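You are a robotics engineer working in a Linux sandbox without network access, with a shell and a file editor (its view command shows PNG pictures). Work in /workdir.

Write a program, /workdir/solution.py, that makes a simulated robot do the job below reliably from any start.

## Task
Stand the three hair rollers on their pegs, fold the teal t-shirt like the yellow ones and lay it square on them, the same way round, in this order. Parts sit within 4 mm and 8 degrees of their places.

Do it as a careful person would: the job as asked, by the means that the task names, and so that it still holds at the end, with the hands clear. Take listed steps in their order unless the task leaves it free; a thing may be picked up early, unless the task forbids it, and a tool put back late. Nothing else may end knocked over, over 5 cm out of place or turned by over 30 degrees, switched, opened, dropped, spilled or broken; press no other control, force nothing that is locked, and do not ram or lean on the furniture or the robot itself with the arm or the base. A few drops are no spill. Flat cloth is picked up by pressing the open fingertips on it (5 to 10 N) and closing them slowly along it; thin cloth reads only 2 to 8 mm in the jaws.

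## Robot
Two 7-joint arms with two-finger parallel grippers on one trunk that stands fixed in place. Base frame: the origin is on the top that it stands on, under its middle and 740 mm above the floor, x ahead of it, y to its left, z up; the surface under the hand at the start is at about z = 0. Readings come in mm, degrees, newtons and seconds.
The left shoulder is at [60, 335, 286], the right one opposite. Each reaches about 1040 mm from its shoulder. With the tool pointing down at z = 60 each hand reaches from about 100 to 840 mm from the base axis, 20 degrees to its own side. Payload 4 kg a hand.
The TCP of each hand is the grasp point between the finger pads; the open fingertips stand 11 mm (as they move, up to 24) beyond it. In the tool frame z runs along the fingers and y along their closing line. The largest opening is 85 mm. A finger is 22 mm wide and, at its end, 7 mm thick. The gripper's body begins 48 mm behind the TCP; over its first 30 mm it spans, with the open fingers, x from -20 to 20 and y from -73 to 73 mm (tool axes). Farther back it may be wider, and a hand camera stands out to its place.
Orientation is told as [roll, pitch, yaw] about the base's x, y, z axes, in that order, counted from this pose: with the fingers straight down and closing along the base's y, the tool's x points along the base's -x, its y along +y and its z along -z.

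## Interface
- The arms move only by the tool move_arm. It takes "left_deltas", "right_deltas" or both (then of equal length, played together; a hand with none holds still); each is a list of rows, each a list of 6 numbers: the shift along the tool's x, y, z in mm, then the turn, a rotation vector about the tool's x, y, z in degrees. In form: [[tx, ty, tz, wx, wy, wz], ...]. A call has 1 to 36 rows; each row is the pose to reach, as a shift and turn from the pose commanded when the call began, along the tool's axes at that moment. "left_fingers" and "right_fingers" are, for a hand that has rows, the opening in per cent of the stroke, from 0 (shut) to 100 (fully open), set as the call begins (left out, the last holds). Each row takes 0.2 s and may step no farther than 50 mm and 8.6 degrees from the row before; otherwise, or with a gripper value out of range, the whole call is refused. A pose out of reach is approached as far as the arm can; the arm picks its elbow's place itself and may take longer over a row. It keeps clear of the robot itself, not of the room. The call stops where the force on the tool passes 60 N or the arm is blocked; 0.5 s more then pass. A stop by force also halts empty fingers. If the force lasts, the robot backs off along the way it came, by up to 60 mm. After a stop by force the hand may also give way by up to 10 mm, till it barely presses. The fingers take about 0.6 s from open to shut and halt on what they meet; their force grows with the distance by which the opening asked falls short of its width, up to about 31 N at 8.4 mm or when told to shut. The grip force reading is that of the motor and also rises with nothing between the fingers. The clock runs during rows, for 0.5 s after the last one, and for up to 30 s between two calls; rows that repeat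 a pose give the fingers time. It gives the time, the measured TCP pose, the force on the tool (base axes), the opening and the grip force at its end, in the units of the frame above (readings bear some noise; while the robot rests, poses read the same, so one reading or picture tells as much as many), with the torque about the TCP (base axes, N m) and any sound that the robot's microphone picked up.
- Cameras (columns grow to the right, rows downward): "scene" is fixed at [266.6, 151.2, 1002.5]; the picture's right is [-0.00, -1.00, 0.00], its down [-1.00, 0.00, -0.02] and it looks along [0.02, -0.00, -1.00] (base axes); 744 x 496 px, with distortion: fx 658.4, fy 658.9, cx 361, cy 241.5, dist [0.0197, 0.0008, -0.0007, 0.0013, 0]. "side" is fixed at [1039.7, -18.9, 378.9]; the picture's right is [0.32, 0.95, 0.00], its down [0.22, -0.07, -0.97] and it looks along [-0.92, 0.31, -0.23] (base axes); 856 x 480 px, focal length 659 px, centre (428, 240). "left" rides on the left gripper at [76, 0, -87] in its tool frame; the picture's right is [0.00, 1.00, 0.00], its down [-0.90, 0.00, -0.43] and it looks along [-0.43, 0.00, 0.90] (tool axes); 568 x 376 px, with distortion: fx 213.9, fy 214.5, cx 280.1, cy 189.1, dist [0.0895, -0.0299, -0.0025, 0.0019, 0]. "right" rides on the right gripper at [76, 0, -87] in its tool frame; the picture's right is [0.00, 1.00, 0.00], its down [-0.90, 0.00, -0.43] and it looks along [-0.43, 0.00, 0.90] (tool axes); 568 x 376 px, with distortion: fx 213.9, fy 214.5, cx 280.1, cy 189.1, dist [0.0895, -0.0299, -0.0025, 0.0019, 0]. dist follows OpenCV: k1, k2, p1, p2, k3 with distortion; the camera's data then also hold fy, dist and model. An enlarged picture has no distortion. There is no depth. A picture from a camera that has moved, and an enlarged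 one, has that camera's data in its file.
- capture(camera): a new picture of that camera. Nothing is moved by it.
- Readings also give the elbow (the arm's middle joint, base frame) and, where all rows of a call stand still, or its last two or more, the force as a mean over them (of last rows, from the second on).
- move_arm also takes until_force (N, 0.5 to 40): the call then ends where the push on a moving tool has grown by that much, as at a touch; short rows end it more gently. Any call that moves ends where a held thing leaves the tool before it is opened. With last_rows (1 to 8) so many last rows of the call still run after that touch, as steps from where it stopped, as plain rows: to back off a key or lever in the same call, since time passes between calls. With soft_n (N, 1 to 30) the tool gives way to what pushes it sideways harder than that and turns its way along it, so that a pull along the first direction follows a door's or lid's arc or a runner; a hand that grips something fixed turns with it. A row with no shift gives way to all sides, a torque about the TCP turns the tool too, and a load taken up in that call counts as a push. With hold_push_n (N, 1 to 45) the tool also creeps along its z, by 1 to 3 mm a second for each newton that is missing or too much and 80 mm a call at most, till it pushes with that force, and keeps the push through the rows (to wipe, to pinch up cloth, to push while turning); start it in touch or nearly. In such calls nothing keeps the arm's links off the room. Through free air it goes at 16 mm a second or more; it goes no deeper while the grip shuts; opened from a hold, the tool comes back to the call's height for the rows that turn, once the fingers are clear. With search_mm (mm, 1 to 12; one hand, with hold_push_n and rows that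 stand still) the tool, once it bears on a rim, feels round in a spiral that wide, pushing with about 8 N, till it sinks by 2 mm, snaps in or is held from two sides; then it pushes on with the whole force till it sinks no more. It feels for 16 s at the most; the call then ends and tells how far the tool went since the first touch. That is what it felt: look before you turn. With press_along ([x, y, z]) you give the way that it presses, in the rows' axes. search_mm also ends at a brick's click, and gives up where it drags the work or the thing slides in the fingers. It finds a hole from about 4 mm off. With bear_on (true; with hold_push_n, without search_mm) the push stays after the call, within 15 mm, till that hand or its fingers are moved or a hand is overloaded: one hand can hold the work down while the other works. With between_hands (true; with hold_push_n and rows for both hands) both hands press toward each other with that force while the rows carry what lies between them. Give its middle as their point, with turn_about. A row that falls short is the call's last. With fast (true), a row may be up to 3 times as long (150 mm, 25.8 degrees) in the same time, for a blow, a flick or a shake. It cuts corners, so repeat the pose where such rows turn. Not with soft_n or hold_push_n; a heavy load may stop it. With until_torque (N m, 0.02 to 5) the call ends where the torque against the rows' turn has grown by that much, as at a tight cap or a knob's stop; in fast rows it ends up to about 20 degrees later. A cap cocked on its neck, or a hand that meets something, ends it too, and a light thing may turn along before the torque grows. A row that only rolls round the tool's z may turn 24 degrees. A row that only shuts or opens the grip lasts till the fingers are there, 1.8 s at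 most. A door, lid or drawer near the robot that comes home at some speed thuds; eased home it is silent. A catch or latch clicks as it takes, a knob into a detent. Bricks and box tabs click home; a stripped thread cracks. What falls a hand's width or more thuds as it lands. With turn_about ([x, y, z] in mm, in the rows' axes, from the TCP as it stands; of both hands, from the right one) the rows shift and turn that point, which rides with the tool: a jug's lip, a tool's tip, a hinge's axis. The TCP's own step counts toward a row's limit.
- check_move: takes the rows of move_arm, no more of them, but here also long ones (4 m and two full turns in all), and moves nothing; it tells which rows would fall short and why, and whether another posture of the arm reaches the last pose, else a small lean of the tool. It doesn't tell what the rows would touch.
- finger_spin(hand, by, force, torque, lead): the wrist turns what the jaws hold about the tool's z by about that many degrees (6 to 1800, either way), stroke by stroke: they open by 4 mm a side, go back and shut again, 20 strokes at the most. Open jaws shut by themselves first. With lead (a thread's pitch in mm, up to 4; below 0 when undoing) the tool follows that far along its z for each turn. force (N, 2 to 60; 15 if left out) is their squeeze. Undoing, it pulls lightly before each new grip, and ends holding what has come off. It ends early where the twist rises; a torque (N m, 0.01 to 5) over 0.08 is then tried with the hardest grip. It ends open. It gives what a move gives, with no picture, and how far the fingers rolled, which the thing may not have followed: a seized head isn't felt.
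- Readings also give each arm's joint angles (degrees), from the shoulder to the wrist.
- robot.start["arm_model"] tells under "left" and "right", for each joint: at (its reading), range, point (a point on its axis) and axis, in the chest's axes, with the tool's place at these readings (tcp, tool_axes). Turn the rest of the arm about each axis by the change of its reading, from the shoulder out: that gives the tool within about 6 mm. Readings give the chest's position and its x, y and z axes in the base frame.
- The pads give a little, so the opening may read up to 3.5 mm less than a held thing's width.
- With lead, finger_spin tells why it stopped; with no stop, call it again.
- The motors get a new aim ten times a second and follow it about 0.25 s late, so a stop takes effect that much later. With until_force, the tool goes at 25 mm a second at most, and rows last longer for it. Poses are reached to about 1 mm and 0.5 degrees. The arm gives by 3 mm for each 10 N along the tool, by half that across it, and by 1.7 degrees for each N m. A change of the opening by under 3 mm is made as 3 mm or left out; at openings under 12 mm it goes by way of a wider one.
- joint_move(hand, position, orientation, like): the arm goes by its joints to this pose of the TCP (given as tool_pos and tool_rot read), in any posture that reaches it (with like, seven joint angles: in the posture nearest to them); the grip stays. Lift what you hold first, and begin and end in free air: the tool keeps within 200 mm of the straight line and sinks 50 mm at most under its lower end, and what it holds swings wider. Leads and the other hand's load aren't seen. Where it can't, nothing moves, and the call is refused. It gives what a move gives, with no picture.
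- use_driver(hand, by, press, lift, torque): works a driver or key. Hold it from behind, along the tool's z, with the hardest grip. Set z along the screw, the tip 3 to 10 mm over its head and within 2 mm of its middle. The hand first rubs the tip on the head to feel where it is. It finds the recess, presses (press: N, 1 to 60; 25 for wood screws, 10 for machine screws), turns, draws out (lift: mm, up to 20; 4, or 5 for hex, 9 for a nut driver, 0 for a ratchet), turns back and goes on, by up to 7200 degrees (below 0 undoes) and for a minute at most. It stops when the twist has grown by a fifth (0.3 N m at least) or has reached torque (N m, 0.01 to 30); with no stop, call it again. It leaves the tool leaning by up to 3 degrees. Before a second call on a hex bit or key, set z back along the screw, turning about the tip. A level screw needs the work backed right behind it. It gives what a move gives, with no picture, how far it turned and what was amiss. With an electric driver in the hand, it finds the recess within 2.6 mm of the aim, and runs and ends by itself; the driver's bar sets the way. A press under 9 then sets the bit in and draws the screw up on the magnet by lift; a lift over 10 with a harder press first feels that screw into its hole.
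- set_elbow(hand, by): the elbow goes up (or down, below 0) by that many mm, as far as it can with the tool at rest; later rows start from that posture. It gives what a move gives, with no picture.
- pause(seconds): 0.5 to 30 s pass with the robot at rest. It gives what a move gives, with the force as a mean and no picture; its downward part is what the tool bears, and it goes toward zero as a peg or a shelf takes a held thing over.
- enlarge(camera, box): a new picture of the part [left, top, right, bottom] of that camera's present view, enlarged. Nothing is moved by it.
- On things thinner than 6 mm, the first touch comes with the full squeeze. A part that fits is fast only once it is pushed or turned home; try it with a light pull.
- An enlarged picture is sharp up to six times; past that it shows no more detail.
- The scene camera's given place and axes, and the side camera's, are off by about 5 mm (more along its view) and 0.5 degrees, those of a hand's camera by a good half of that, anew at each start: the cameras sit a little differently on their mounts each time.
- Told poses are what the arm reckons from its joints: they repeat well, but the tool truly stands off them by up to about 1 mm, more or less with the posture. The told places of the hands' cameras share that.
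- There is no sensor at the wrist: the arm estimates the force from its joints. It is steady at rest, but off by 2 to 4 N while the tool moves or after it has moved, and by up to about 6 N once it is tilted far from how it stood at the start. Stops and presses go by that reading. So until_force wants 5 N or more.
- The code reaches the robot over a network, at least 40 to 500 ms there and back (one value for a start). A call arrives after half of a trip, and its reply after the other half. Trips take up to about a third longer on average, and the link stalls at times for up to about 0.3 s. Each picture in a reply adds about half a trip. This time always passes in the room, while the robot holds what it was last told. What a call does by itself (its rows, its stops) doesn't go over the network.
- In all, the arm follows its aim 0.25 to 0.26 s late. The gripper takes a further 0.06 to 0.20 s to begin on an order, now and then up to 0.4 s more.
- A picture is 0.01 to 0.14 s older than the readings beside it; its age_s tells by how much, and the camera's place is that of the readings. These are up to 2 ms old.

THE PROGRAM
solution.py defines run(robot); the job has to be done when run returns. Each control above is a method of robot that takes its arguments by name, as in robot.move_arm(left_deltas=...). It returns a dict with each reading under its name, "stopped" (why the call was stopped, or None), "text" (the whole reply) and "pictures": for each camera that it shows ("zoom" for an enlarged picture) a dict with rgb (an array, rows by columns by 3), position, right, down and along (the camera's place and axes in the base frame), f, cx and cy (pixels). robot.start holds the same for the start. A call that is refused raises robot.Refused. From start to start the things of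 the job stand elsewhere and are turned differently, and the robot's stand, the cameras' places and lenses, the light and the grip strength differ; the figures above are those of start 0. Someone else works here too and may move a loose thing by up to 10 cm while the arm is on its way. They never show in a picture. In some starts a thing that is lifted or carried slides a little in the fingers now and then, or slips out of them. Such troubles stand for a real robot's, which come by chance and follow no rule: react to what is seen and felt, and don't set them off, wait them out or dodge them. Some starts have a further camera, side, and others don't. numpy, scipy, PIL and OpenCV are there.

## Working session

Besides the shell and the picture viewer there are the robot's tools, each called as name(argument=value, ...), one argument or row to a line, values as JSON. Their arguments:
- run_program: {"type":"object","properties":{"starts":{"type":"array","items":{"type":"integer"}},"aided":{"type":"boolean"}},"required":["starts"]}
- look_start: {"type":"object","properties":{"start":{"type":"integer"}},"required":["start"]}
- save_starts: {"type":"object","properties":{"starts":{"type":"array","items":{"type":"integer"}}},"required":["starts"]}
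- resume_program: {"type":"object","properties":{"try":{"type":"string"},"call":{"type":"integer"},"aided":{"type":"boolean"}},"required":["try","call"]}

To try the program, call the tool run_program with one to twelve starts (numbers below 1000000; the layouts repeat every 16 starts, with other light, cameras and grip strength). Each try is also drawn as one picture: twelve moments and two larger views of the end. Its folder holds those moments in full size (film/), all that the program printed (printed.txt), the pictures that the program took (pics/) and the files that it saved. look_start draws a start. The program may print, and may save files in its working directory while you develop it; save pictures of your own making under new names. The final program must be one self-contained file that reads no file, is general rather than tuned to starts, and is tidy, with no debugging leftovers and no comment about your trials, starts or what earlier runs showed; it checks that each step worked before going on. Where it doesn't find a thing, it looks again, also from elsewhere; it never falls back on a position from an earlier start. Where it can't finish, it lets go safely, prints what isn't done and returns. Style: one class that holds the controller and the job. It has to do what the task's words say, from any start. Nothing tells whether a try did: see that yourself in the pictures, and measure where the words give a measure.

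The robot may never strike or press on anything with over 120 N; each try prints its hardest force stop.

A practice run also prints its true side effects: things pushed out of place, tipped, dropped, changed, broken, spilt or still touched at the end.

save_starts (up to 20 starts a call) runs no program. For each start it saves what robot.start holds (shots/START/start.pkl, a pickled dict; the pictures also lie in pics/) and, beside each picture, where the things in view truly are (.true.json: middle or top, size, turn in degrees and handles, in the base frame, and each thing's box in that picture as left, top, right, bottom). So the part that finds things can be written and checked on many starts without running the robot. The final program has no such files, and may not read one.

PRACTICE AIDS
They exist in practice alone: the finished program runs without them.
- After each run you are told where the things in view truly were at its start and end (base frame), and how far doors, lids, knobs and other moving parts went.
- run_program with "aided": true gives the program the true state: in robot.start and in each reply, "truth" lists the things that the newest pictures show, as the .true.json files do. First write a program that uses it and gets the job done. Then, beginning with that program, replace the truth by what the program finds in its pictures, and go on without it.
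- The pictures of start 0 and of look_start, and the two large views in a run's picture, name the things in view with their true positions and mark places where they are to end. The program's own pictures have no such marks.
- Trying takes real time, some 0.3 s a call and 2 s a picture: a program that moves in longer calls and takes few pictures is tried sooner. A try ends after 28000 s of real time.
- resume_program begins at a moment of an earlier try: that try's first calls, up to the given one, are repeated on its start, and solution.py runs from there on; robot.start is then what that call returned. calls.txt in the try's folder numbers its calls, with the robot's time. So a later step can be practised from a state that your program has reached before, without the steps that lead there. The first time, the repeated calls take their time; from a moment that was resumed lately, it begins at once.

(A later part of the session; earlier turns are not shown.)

View /tmp/a.png

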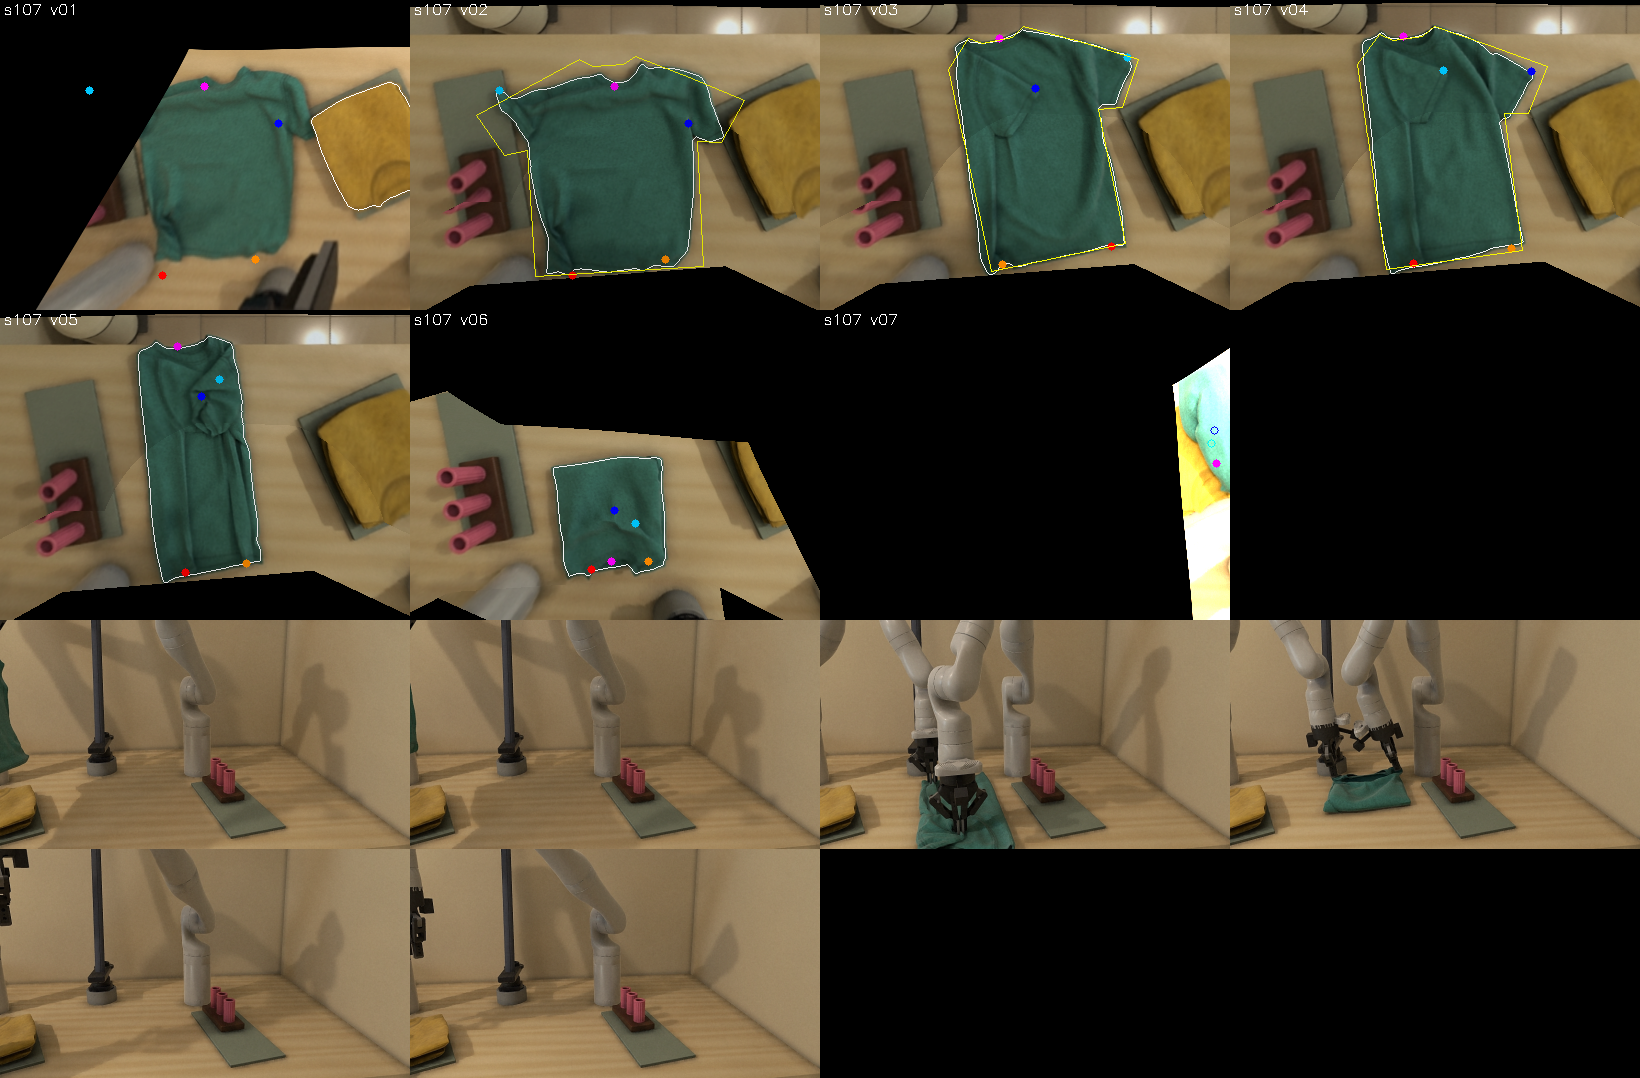

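```bash
cd /workdir; ls dev runs | head -80; cat dev/core.py
```

```text
dev:
base.py
cam.py
cloth.py
core.py
devtools.py
fold.py
look.py
mk.sh
rollers.py
sheet.py
x2.py
x3.py
x_unfold.py

runs:
002_start0
003_start0
003_start1
003_start3
004_start0
004_start1
004_start2
004_start3
004_start7
005_start0
005_start1
005_start2
005_start3
005_start4
005_start5
005_start7
005_start9
006_start0
006_start1
006_start13
006_start3
006_start5
006_start7
007_start1
008_start0
008_start1
008_start13
008_start3
008_start5
008_start7
009_start0
009_start5
010_start0
010_start12
010_start2
010_start5
011_start2
011_start5
012_start100
012_start101
012_start104
012_start105
012_start107
012_start108
012_start110
012_start98
013_start107
014_start101
015_start107
import itertools

import cv2
import numpy as np
from scipy import ndimage, optimize
from scipy.spatial.transform import Rotation

HANDS = ("left", "right")
OTHER = {"left": "right", "right": "left"}
DOWN = np.diag([-1.0, 1.0, -1.0])
CELL = 2.0
MAP_X, MAP_Y = np.arange(-100, 820, CELL), np.arange(-520, 800, CELL)
CAMERA_OUT = 76.0
BOARD, SEAT, PEG_TOP, PEG_PITCH = 8.0, 28.0, 67.5, 54.0
ROLLER_LENGTH, GRIP_HEIGHT = 62.0, 44.0
FOLD = 107.0
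HALF_OUTLINE = [(168, 0), (170, 285), (218, 278), (268, 370), (160, 430), (56, 485), (30, 468)]
OUTLINE = np.array(HALF_OUTLINE + [(-u, v) for u, v in HALF_OUTLINE[::-1]], float)
GRID = np.stack(np.meshgrid(MAP_X, MAP_Y, indexing="ij"), -1)


def unit(v):
    return np.asarray(v, float) / max(np.linalg.norm(v), 1e-9)


def heading(v):
    return float(np.degrees(np.arctan2(v[1], v[0])))


def along(degrees):
    return np.array([np.cos(np.radians(degrees)), np.sin(np.radians(degrees))])


def dist(a, b):
    return float(np.linalg.norm(np.subtract(a, b)))


def tool_axes(pose):
    """A pose is [x, y, z, lean towards x, lean towards y, yaw], in mm and degrees."""
    lean = Rotation.from_rotvec([pose[4], -pose[3], 0], degrees=True)
    return (lean * Rotation.from_euler("z", pose[5], degrees=True)).as_matrix() @ DOWN


def project(picture, points):
    """Pixels of points of the base frame; far outside the picture where they are out of view."""
    rel = np.asarray(points, float) - picture["position"]
    depth = rel @ picture["along"]
    x, y = (rel @ picture[k] / np.maximum(depth, 1.0) for k in ("right", "down"))
    r2 = x * x + y * y
    if "dist" in picture:
        k1, k2, p1, p2, k3 = picture["dist"]
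        gain = 1 + r2 * (k1 + r2 * (k2 + r2 * k3))
        x, y = (x * gain + 2 * p1 * x * y + p2 * (r2 + 2 * x * x),
                y * gain + 2 * p2 * x * y + p1 * (r2 + 2 * y * y))
    pixels = np.stack([picture["f"] * x + picture["cx"], picture.get("fy", picture["f"]) * y + picture["cy"]], -1)
    pixels[(depth < 1) | (r2 > 2.3)] = -1e4
    return pixels


def top_view(picture, z=0.0, grid=GRID, hand=True):
    """The picture as seen from straight above on the level z, and where it shows that level."""
    points = np.dstack([grid, np.broadcast_to(z, grid.shape[:2])])
    pixels = project(picture, points).astype(np.float32)
    rows, columns = picture["rgb"].shape[:2]
    seen = (pixels.min(-1) > 1) & (pixels[..., 0] < columns - 2) & (pixels[..., 1] < rows - 2)
    if hand:
        rel = points - picture["position"]
        depth = np.maximum(rel @ picture["along"], 1.0)
        seen &= rel @ picture["down"] / depth < 0.07 + 0.5 * np.clip(np.abs(rel @ picture["right"] / depth) - 0.55, 0, 1)
    return cv2.remap(picture["rgb"], pixels[..., 0], pixels[..., 1], cv2.INTER_LINEAR), seen


def chroma(rgb, blur=1.0):
    """log(red / green) and log(blue / green)."""
    logs = np.log(cv2.GaussianBlur(rgb.astype(np.float32), (0, 0), blur) + 2)
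    return logs[..., [0, 2]] - logs[..., [1]]


def largest(mask):
    labels, count = ndimage.label(mask)
    return labels == 1 + np.bincount(labels.ravel())[1:].argmax() if count else mask


def place(frame, u, v):
    """A frame is [x, y, heading]; v runs along its heading, u to the left of that."""
    return frame[:2] + np.multiply.outer(u, along(frame[2] + 90)) + np.multiply.outer(v, along(frame[2]))


def local(frame, points):
    rel = np.asarray(points)[..., :2] - frame[:2]
    return rel @ along(frame[2] + 90), rel @ along(frame[2])


def polygon(points):
    image = np.zeros(GRID.shape[:2], np.uint8)
    corners = (np.asarray(points) - GRID[0, 0])[:, ::-1] / CELL
    return cv2.fillPoly(image, [np.rint(corners * 16).astype(np.int32)], 1, shift=4) > 0


def sample(image, points):
    return ndimage.map_coordinates(image, np.moveaxis((points - GRID[0, 0]) / CELL, -1, 0), order=1)


def cell(point):
    i = np.rint((np.asarray(point)[..., 0] - MAP_X[0]) / CELL).astype(int)
    j = np.rint((np.asarray(point)[..., 1] - MAP_Y[0]) / CELL).astype(int)
    return np.clip(i, 0, len(MAP_X) - 1), np.clip(j, 0, len(MAP_Y) - 1)


class Job:
    def __init__(self, robot):
        self.robot = robot
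        self.reply = robot.start
        chest = np.array(robot.start["chest position"])
        self.shoulder, self.pose, self.wood, self.camera_shift = {}, {}, {}, {}
        self.stand = []
        self.bench = np.array([90.0, 100.0, 8.0])
        for hand in HANDS:
            points = np.array(robot.start["arm_model"][hand]["point"])
            self.shoulder[hand] = chest + [points[0][0], points[0][1], points[1][2]]
            self.pose[hand] = np.zeros(6)
            self.adopt_measured(hand)

    def adopt_measured(self, hand):
        turn = Rotation.from_euler("xyz", self.reply[hand + "_tool_rot"], degrees=True).as_matrix()
        lean = -unit(turn[:2, 2]) * np.degrees(np.arccos(np.clip(turn[2, 2], -1, 1)))
        upright = Rotation.from_rotvec([lean[1], -lean[0], 0], degrees=True).as_matrix().T @ turn
        yaw = heading(upright[:, 0])
        yaw += 360 * round((self.pose[hand][5] - yaw) / 360)
        self.pose[hand] = np.r_[self.reply[hand + "_tool_pos"], lean, yaw]

    def easy_lean(self, hand, point):
        """The least lean along the arm that keeps the elbow bent, and in front of the shoulder."""
        rel = np.asarray(point, float) - self.shoulder[hand]
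        leans = np.arange(-60, 71, 1.0)
        out = np.hypot(*rel[:2]) - 310 * np.sin(np.radians(leans))
        up = rel[2] + 310 * np.cos(np.radians(leans))
        span = np.clip(np.hypot(out, up), 110, 733)
        upper = 90 - np.degrees(np.arctan2(up, out) + np.arccos((421 ** 2 + span ** 2 - 314 ** 2) / (2 * 421 * span)))
        cost = np.abs(leans) + 3 * np.maximum(np.hypot(out, up) - 695, 0) + 3 * np.maximum(275 - span, 0)
        fore = np.degrees(np.arctan2(out - 421 * np.sin(np.radians(upper)), up - 421 * np.cos(np.radians(upper))))
        cost += 2 * np.maximum(6 - upper, 0) + 6 * np.maximum(180 - leans - fore - 100, 0)
        other = self.shoulder[OTHER[hand]][:2] - point[:2]
        return leans[cost.argmin()] * unit(rel[:2]) + np.interp(np.linalg.norm(other), [120, 220], [22, 0]) * unit(other)

    def at(self, hand, point, yaw=None):
        return np.r_[point, self.easy_lean(hand, point), self.pose[hand][5] if yaw is None else yaw]

    def near_yaw(self, hand, point, yaw, want=None):
        """Of the two yaws that are the same to the jaws, one that the wrist reaches at this point."""
        want = self.pose[hand][5] if want is None else want
        middle = heading(np.subtract(point[:2], self.shoulder[hand][:2])) - 170
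        options = yaw + 180 * np.arange(-4, 5)
        return float(min(options, key=lambda y: abs(y - want) + 8 * max(abs(y - middle) - 115, 0)))

    def move(self, ways, step=48.0, turn=8.0, rest=0, jaws=None, **options):
        """Lead the hands through their lists of poses, in step with each other."""
        ways = {hand: np.atleast_2d(way) for hand, way in ways.items()}
        paths = {hand: [self.pose[hand]] for hand in ways}
        for k in range(max(map(len, ways.values()))):
            legs = {hand: way[min(k, len(way) - 1)] - paths[hand][-1] for hand, way in ways.items()}
            count = int(np.ceil(max(max(np.linalg.norm(d[:3]) / step, np.linalg.norm(d[3:]) / turn, 0.1)
                                    for d in legs.values())))
            for hand, leg in legs.items():
                paths[hand] += [paths[hand][-1] + leg * i / count for i in range(1, count + 1)]
        paths = {hand: path[1:] + path[-1:] * rest for hand, path in paths.items()}
        if step > 49 or turn > 8.5:
            options["fast"] = True
        for hand, opening in (jaws or {}).items():
            options[hand + "_fingers"] = float(np.clip(opening / 0.85, 0, 100))
        for first in range(0, len(paths[hand]), 36):
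            for hand, path in paths.items():
                now, axes = self.pose[hand], tool_axes(self.pose[hand])
                options[hand + "_deltas"] = [
                    [*map(float, axes.T @ (pose - now)[:3]),
                     *map(float, Rotation.from_matrix(axes.T @ tool_axes(pose)).as_rotvec(degrees=True))]
                    for pose in path[first:first + 36]]
                self.pose[hand] = path[first:first + 36][-1]
            self.reply = self.robot.move_arm(**options)
            if self.reply["stopped"] or "out of reach" in self.reply["text"]:
                for hand in paths:
                    self.adopt_measured(hand)
                return False
        return True

    def line(self, hand, points, yaw=None, start=None):
        """Poses along straight legs through the points, each with its easy lean."""
        now = self.pose[hand] if start is None else start
        yaw = now[5] if yaw is None else yaw
        way = np.vstack([now[:3], points])
        way = np.vstack([np.linspace(a, b, 3)[1:] for a, b in zip(way, way[1:])])
        return [self.at(hand, p, y) for p, y in zip(way, np.linspace(now[5], yaw, len(way) + 1)[1:])]

    def capture(self, camera):
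        picture = dict(self.robot.capture(camera=camera)["pictures"][camera], camera=camera)
        if camera in self.camera_shift:
            picture["position"] = picture["position"] + tool_axes(self.pose[camera]) @ self.camera_shift[camera]
        if camera not in self.wood:
            rgb, seen = top_view(picture, hand=camera in HANDS)
            tint = chroma(rgb)[seen & (np.abs(GRID[..., 0] - 300) < 220) & (np.abs(GRID[..., 1] - 100) < 550)]
            counts, red, blue = np.histogram2d(*tint.T, bins=60, range=[[-0.2, 0.8], [-1.0, 0.0]])
            i, j = np.unravel_index(ndimage.gaussian_filter(counts, 1.5).argmax(), counts.shape)
            self.wood[camera] = np.array([red[i:i + 2].mean(), blue[j:j + 2].mean()])
        return picture

    def mask(self, picture, colour, z=0.0):
        """Where the picture shows this colour, on the map of the level z. Colours count from that of the table."""
        rgb, seen = top_view(picture, z, hand=picture["camera"] in HANDS)
        red, blue = np.moveaxis(chroma(rgb) - self.wood[picture["camera"]], -1, 0)
        light = rgb[..., 1] / np.median(rgb[..., 1][seen & (np.hypot(red, blue) < 0.08)])
        mask = {"teal": red < -0.42,
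                "pink": (red > 0.35) & (blue > 0.35),
                "yellow": (blue < -0.3) & (red > -0.1),
                "brown": (red > 0.12) & (blue > -0.15) & (blue < 0.4) & (light < 0.5),
                "table": (np.abs(red) < 0.15) & (np.abs(blue) < 0.13)}[colour]
        return ndimage.binary_closing(ndimage.binary_opening(mask & seen), iterations=2)

    def blobs(self, mask, least, most):
        """The middles of the blobs with an area between these bounds, the largest first."""
        labels, count = ndimage.label(mask)
        areas = np.bincount(labels.ravel(), minlength=count + 1)[1:] * CELL ** 2
        return [GRID[labels == k + 1].mean(0) for k in np.argsort(-areas) if least < areas[k] < most]

    def views(self):
        """Pictures of the table from one place after another."""
        yield self.capture("scene")
        for x, y, yaw in ((430, 300, -180), (430, -200, -180), (400, 120, -120), (280, -200, -180), (280, 220, -180)):
            hand = self.nearer_hand([x, y])
            self.travel(hand, [x, y, 420], yaw)
            yield self.capture(hand)

    def nearer_hand(self, point):
        return min(HANDS, key=lambda hand: dist(point, self.shoulder[hand][:2]))

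    def travel(self, hand, point, yaw=None):
        """Go through free air: up first, down last."""
        now = self.pose[hand]
        way = [[*now[:2], min(point[2], now[2] + 120)]] if point[2] > now[2] + 60 else []
        done = self.move({hand: self.line(hand, way + [point], yaw)}, step=100, turn=20, rest=1)
        self.raise_elbow(hand)
        return done

    def raise_elbow(self, hand):
        out = unit(self.pose[hand][:2] - self.shoulder[hand][:2])
        elbow = self.reply[hand + "_elbow"][:2] - self.shoulder[hand][:2]
        if abs(out[0] * elbow[1] - out[1] * elbow[0]) > 120:
            self.reply = self.robot.set_elbow(hand=hand, by=150)

    def let_go(self, hands, opening, rise):
        self.move({h: self.pose[h] for h in hands}, rest=2, jaws={h: opening for h in hands})
        self.move({h: self.pose[h] + [0, 0, rise, 0, 0, 0] for h in hands}, step=40)

    def note(self, *a):
        pass

    def see_shirt(self, camera):
        picture = self.capture(camera)
        mask = ndimage.binary_fill_holes(largest(self.mask(picture, "teal", 4.0)))
        self.show(top_view(picture, 4.0)[0], mask)
        return mask

    def show(self, *a, **k):
        pass
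```

```bash
cd /workdir; cat dev/cloth.py dev/fold.py
```

```text
    # ---- cloth: basic moves

    def lead(self, ways, yaws=None, speed=80.0, **options):
        """Lead the hands through their lists of points, in step with each other."""
        count = max(map(len, ways.values()))
        lines = {h: self.line(h, list(way) + [way[-1]] * (count - len(way)), (yaws or {}).get(h)) for h, way in ways.items()}
        return self.move(lines, step=speed, turn=max(8.0, speed / 5), **options)

    def holds(self, hand):
        return 0.6 < self.reply[hand + "_grip_width"] < 25

    def pinch(self, grips, opening=36.0, z=0.0):
        """Pinch up the cloth; grips gives for each hand the place and the yaw."""
        self.move({h: [*self.line(h, [[*p, z + 130]], yaw), self.at(h, [*p, z + 45], yaw)] for h, (p, yaw) in grips.items()},
                  step=110, turn=22, jaws={h: opening for h in grips})
        self.move({h: self.at(h, [*p, z + 23], yaw) for h, (p, yaw) in grips.items()}, step=12)
        self.move({h: [self.pose[h] + [0, 0, 0.6 * k, 0, 0, 0] for k in range(1, 7)] for h in grips}, jaws={h: 0 for h in grips})
        return all(self.holds(h) for h in grips)

    def release(self, hands, opening=50.0, rise=0.0):
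        self.move({h: [self.pose[h] + [0, 0, k, 0, 0, 0] for k in (0.5, 1, 1.5, 2 + rise / 4, 2 + rise)] for h in hands},
                  step=100, jaws={h: opening for h in hands})

    def tip(self, mask, direction, inset=16.0):
        """A place just inside the cloth's farthest tip in this direction, and the heading that leads inwards from it."""
        points = GRID[mask]
        reach = points @ direction
        end = points[reach > reach.max() - 4].mean(0)
        inward = unit(points[np.linalg.norm(points - end, axis=1) < 50].mean(0) - end)
        return end + inset * inward, heading(inward)

    def take_tip(self, hand, direction):
        place, inward = self.tip(self.see_shirt(hand), direction)
        return self.pinch({hand: (place, self.near_yaw(hand, place, inward))})

    def hang_and_pass(self, hand):
        """Let the shirt hang from the hand, draw its low end over the table and take that with the other hand."""
        other = OTHER[hand]
        left = hand == "left"
        start, end = np.array([[340.0, 30.0], [510.0, 440.0]] if left else [[400.0, 240.0], [320.0, -220.0]])
        park, view = ([360, -280, 380], [400, -10, 340]) if left else ([450, 480, 400], [440, 230, 340])
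        now = self.pose[hand]
        self.lead({hand: [[*now[:2], max(now[2], 250)], [*start, 620]], other: [[*self.pose[other][:2], max(self.pose[other][2], 330)], park]},
                  {hand: -210 if left else -130, other: -180})
        top, low = self.pose[hand], self.at(hand, [*start, 530])
        self.move({hand: [low, top, top, low, top]}, step=140, turn=25, rest=2)
        self.lead({hand: [[*start, 570], [*(0.7 * end + 0.3 * start), 330], [*end, 310]], other: [park, park, view]}, speed=55)
        return self.take_tip(other, unit(start - end))

    def stretch(self, x=480.0, span=320.0):
        """Hold the shirt up taut between the hands; gives how far apart they are then."""
        left, right = (self.pose[h] for h in HANDS)
        span = min(span, dist(left[:3], right[:3]))
        self.lead({h: [[*self.pose[h][:2], max(self.pose[h][2], 220)], [x, 150 + side * span / 2, 470]] for h, side in zip(HANDS, (1, -1))},
                  {"left": -230, "right": -130})
        self.lead({h: [[x, 150 + side * 315, 470]] for h, side in zip(HANDS, (1, -1))}, speed=30, until_force=6)
        span = dist(self.pose["left"][:3], self.pose["right"][:3])
        self.note("span", span)
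        return span

    # ---- cloth: seeing it on the table

    def survey(self, z=4.0):
        """The shirt's outline on the map, from two looks of the left hand."""
        teal, rgb, best = np.zeros(GRID.shape[:2], bool), np.zeros(GRID.shape[:2] + (3,), np.uint8), np.full(GRID.shape[:2], np.inf)
        ways = {h: [[*self.pose[h][:2], max(self.pose[h][2], 230)], p] for h, p in zip(HANDS, ([410, 130, 400], [330, -300, 380]))}
        self.lead(ways, {h: -180 for h in HANDS}, 110, rest=1, jaws={h: 85 for h in HANDS})
        for point in (None, [250, 110, 300]):
            if point:
                self.travel("left", point, -180)
            picture = self.capture("left")
            view, seen = top_view(picture, z)
            slant = np.linalg.norm(GRID - picture["position"][:2], axis=-1) / picture["position"][2]
            better = seen & (slant < best)
            teal[better], rgb[better], best[better] = self.mask(picture, "teal", z)[better], view[better], slant[better]
        teal = ndimage.binary_fill_holes(largest(ndimage.binary_closing(teal, iterations=3)))
        self.seen_rgb = rgb
        return teal

    def fit_shirt(self, mask, limit=300.0, headings=range(0, 360, 10)):
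        """The frame [x, y, heading, shortening] of the flat shirt that fits the mask best, as far left as u = limit."""
        u, v = (a.ravel() for a in np.meshgrid(np.arange(-270, 271, 9.0), np.arange(4, 490, 9.0)))
        inside = np.array([cv2.pointPolygonTest(OUTLINE.astype(np.float32), p, False) > 0 for p in zip(u, v)]) & (u < limit)
        u, v = u[inside], v[inside]
        field = cv2.GaussianBlur(np.where(mask, 1, -1).astype(np.float32), (0, 0), 2.5)

        def cost(frame):
            return -sample(field, place(frame, u, v * frame[3])).mean() * frame[3] + 3 * (frame[3] - 0.97) ** 2
        middle = GRID[mask].mean(0)
        starts = sorted((np.r_[middle - place(np.array([0, 0, h]), u.mean(), 0.95 * v.mean()), h, 0.95] for h in headings), key=cost)
        fits = [optimize.minimize(cost, s, method="Nelder-Mead", options=dict(
            initial_simplex=s + np.vstack([np.zeros(4), np.diag([20, 20, 8, 0.04])]), xatol=0.3, fatol=1e-4)) for s in starts[:6]]
        frame = min(fits, key=lambda fit: fit.fun).x
        outline = place(frame, np.minimum(OUTLINE[:, 0], limit), OUTLINE[:, 1] * frame[3])
        model = polygon(outline)
        overlap = (model & mask).sum() / (model | mask).sum()
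        self.note("fit", frame[:3], frame[3], overlap)
        self.show(self.seen_rgb, mask, lines=[outline])
        return frame, overlap

    def border(self, mask, start, direction):
        """Where the cloth ends, going from a place on it in this direction."""
        way = start + np.outer(np.arange(0, 300), direction)
        return way[np.argmin(np.r_[mask[cell(way)][:-1], False])]

    # ---- cloth: folding

    def work(self, u, v, z):
        return [*place(self.bench, u, v), z]

    def lay_sideways(self, near, span, depth):
        """Draw the shirt, which hangs between the hands, onto the table from the right and let it go."""
        hands = (near, OTHER[near])
        rows = [(-330, depth + 65, 30), (-290, depth + 25, 25), (60, 70, 3), (FOLD - 6, 34, 0)]
        ways = {h: [self.work(u, 18 + k * span + out, z) for u, z, out in rows] for k, h in enumerate(hands)}
        self.lead({h: way[:1] for h, way in ways.items()}, {h: self.bench[2] - 180 for h in hands}, 55, rest=3)
        self.capture("side")
        self.lead({h: way[1:] for h, way in ways.items()}, speed=36)
        self.release(hands, 40, 90)

    def flip(self, mask, frame):
        """Take the shirt at both ends of its right fold line and lay it down turned over, with that side folded onto it."""
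        axis = along(frame[2])
        hem = self.border(mask, place(frame, -FOLD, 150), -axis) + 20 * axis
        top = self.border(mask, place(frame, -FOLD, 300), axis) - 22 * axis
        grips = {h: (p, self.near_yaw(h, p, frame[2], -180)) for h, p in (("right", hem), ("left", top))}
        self.pinch(grips, 30)
        span = dist(hem, top)
        self.lead({h: [[*grips[h][0], 150], self.work(-150, 60 + k * span, 430)] for k, h in enumerate(("right", "left"))}, speed=60)
        self.lead({h: [self.work(-150, 60 + span / 2 + k * 250, 430)] for k, h in ((-1, "right"), (1, "left"))}, speed=20, until_force=5)
        span = dist(self.pose["left"][:3], self.pose["right"][:3])
        self.note("span", span)
        self.lay_sideways("right", span - 12, 375)

    def carry(self, grips, ends, height, opening=30.0, z=0.0):
        """Pinch the cloth and fold it over: grips as for pinch, ends gives where each hand lays it down."""
        self.pinch(grips, opening, z)
        ways = {}
        for h, (start, _) in grips.items():
            rise = height * dist(start, ends[h]) / 2
            ways[h] = [[*(start + (ends[h] - start) * s), z + 30 + rise * up] for s, up in ((0.12, 0.5), (0.5, 1), (0.88, 0.55), (1, 0.03))]
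        self.lead(ways, speed=32, rest=1)
        self.capture("side")
        self.release(list(grips), opening + 6, 90)

    def fold_right_side(self, mask, frame):
        edge = np.mean([local(frame, self.border(mask, place(frame, 0, v), along(frame[2] + 90)))[0] for v in (100, 200, 300)])
        line = edge - 2 * FOLD
        corner = self.tip(mask, along(frame[2] - 135), 22)[0]
        sleeve = self.tip(mask, along(frame[2] - 65), 22)[0]
        grips = {h: (p, self.near_yaw(h, p, frame[2], -180)) for h, p in (("right", corner), ("left", sleeve))}
        ends = {h: p + 2 * (line - local(frame, p)[0]) * along(frame[2] + 90) for h, (p, _) in grips.items()}
        self.note("edge", edge, corner, sleeve)
        self.carry(grips, ends, 0.7)

    def fit_box(self, mask, near):
        """The frame (middle, heading near this one), width and length of the rectangle that fits the mask."""
        points = GRID[mask]

        def bounds(h):
            return np.percentile(local(np.array([0, 0, h]), points), [2, 98], axis=1)
        h = min(near + np.arange(-44, 45), key=lambda h: np.diff(bounds(h), axis=0).prod())
        low, high = bounds(h)
        return np.r_[place(np.array([0, 0, h]), *(low + high) / 2), h], *((high - low) / 0.96)

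    def fold_in_half(self, mask):
        frame, width, length = self.fit_box(mask, self.bench[2])
        axis = along(frame[2])
        hem = np.mean([local(frame, self.border(mask, place(frame, u, 0), -axis))[1] for u in (-60, 0, 60)])
        self.note("strip", frame, width, length, hem)
        grips, ends = {}, {}
        for h, u, want in (("left", 82, -260), ("right", -82, -80)):
            p = self.border(mask, place(frame, u, 0), axis) - 20 * axis
            grips[h] = (p, self.near_yaw(h, p, frame[2] + 90, want))
            ends[h] = place(frame, u, hem + 34)
        self.carry(grips, ends, 0.75, z=3)

    def move_to_pile(self, mask, pile):
        frame, width, length = self.fit_box(mask, self.bench[2])
        axis = along(frame[2])
        self.note("packet", frame, width, length)
        grips, ways = {}, {}
        for h, u, want in (("left", 80, -260), ("right", -80, -80)):
            p = place(frame, u, 42 - length / 2)
            grips[h] = (p, self.near_yaw(h, p, frame[2] + 90, want))
            ways[h] = [[*(p + 60 * axis), 130], [*(p + 170 * axis), 330], [*place(pile, u, 150), 340]]
        self.pinch(grips, 44, 2)
        self.lead(ways, {h: yaw + pile[2] - frame[2] for h, (_, yaw) in grips.items()}, 45, rest=3)
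        self.capture("side")
        self.lead({h: [[*place(pile, u, v), z] for v, z in ((120, 290), (-50, 120), (42 - length / 2, 49 + 38))]
                   for h, u in (("left", 80), ("right", -80))}, speed=28, rest=1)
        self.release(HANDS, 44, 90)

    def see_pile(self):
        self.lead({"left": [[*self.pose["left"][:2], 330], [400, 300, 380]], "right": [[*self.pose["right"][:2], 330], [370, -220, 380]]},
                  {h: -180 for h in HANDS}, 110, rest=1)
        picture = self.capture("right")
        mask = ndimage.binary_fill_holes(largest(self.mask(picture, "yellow", 45)))
        frame, width, length = self.fit_box(mask, 0)
        self.note("pile", frame, width, length)
        self.show(top_view(picture, 45)[0], mask)
        return frame
```

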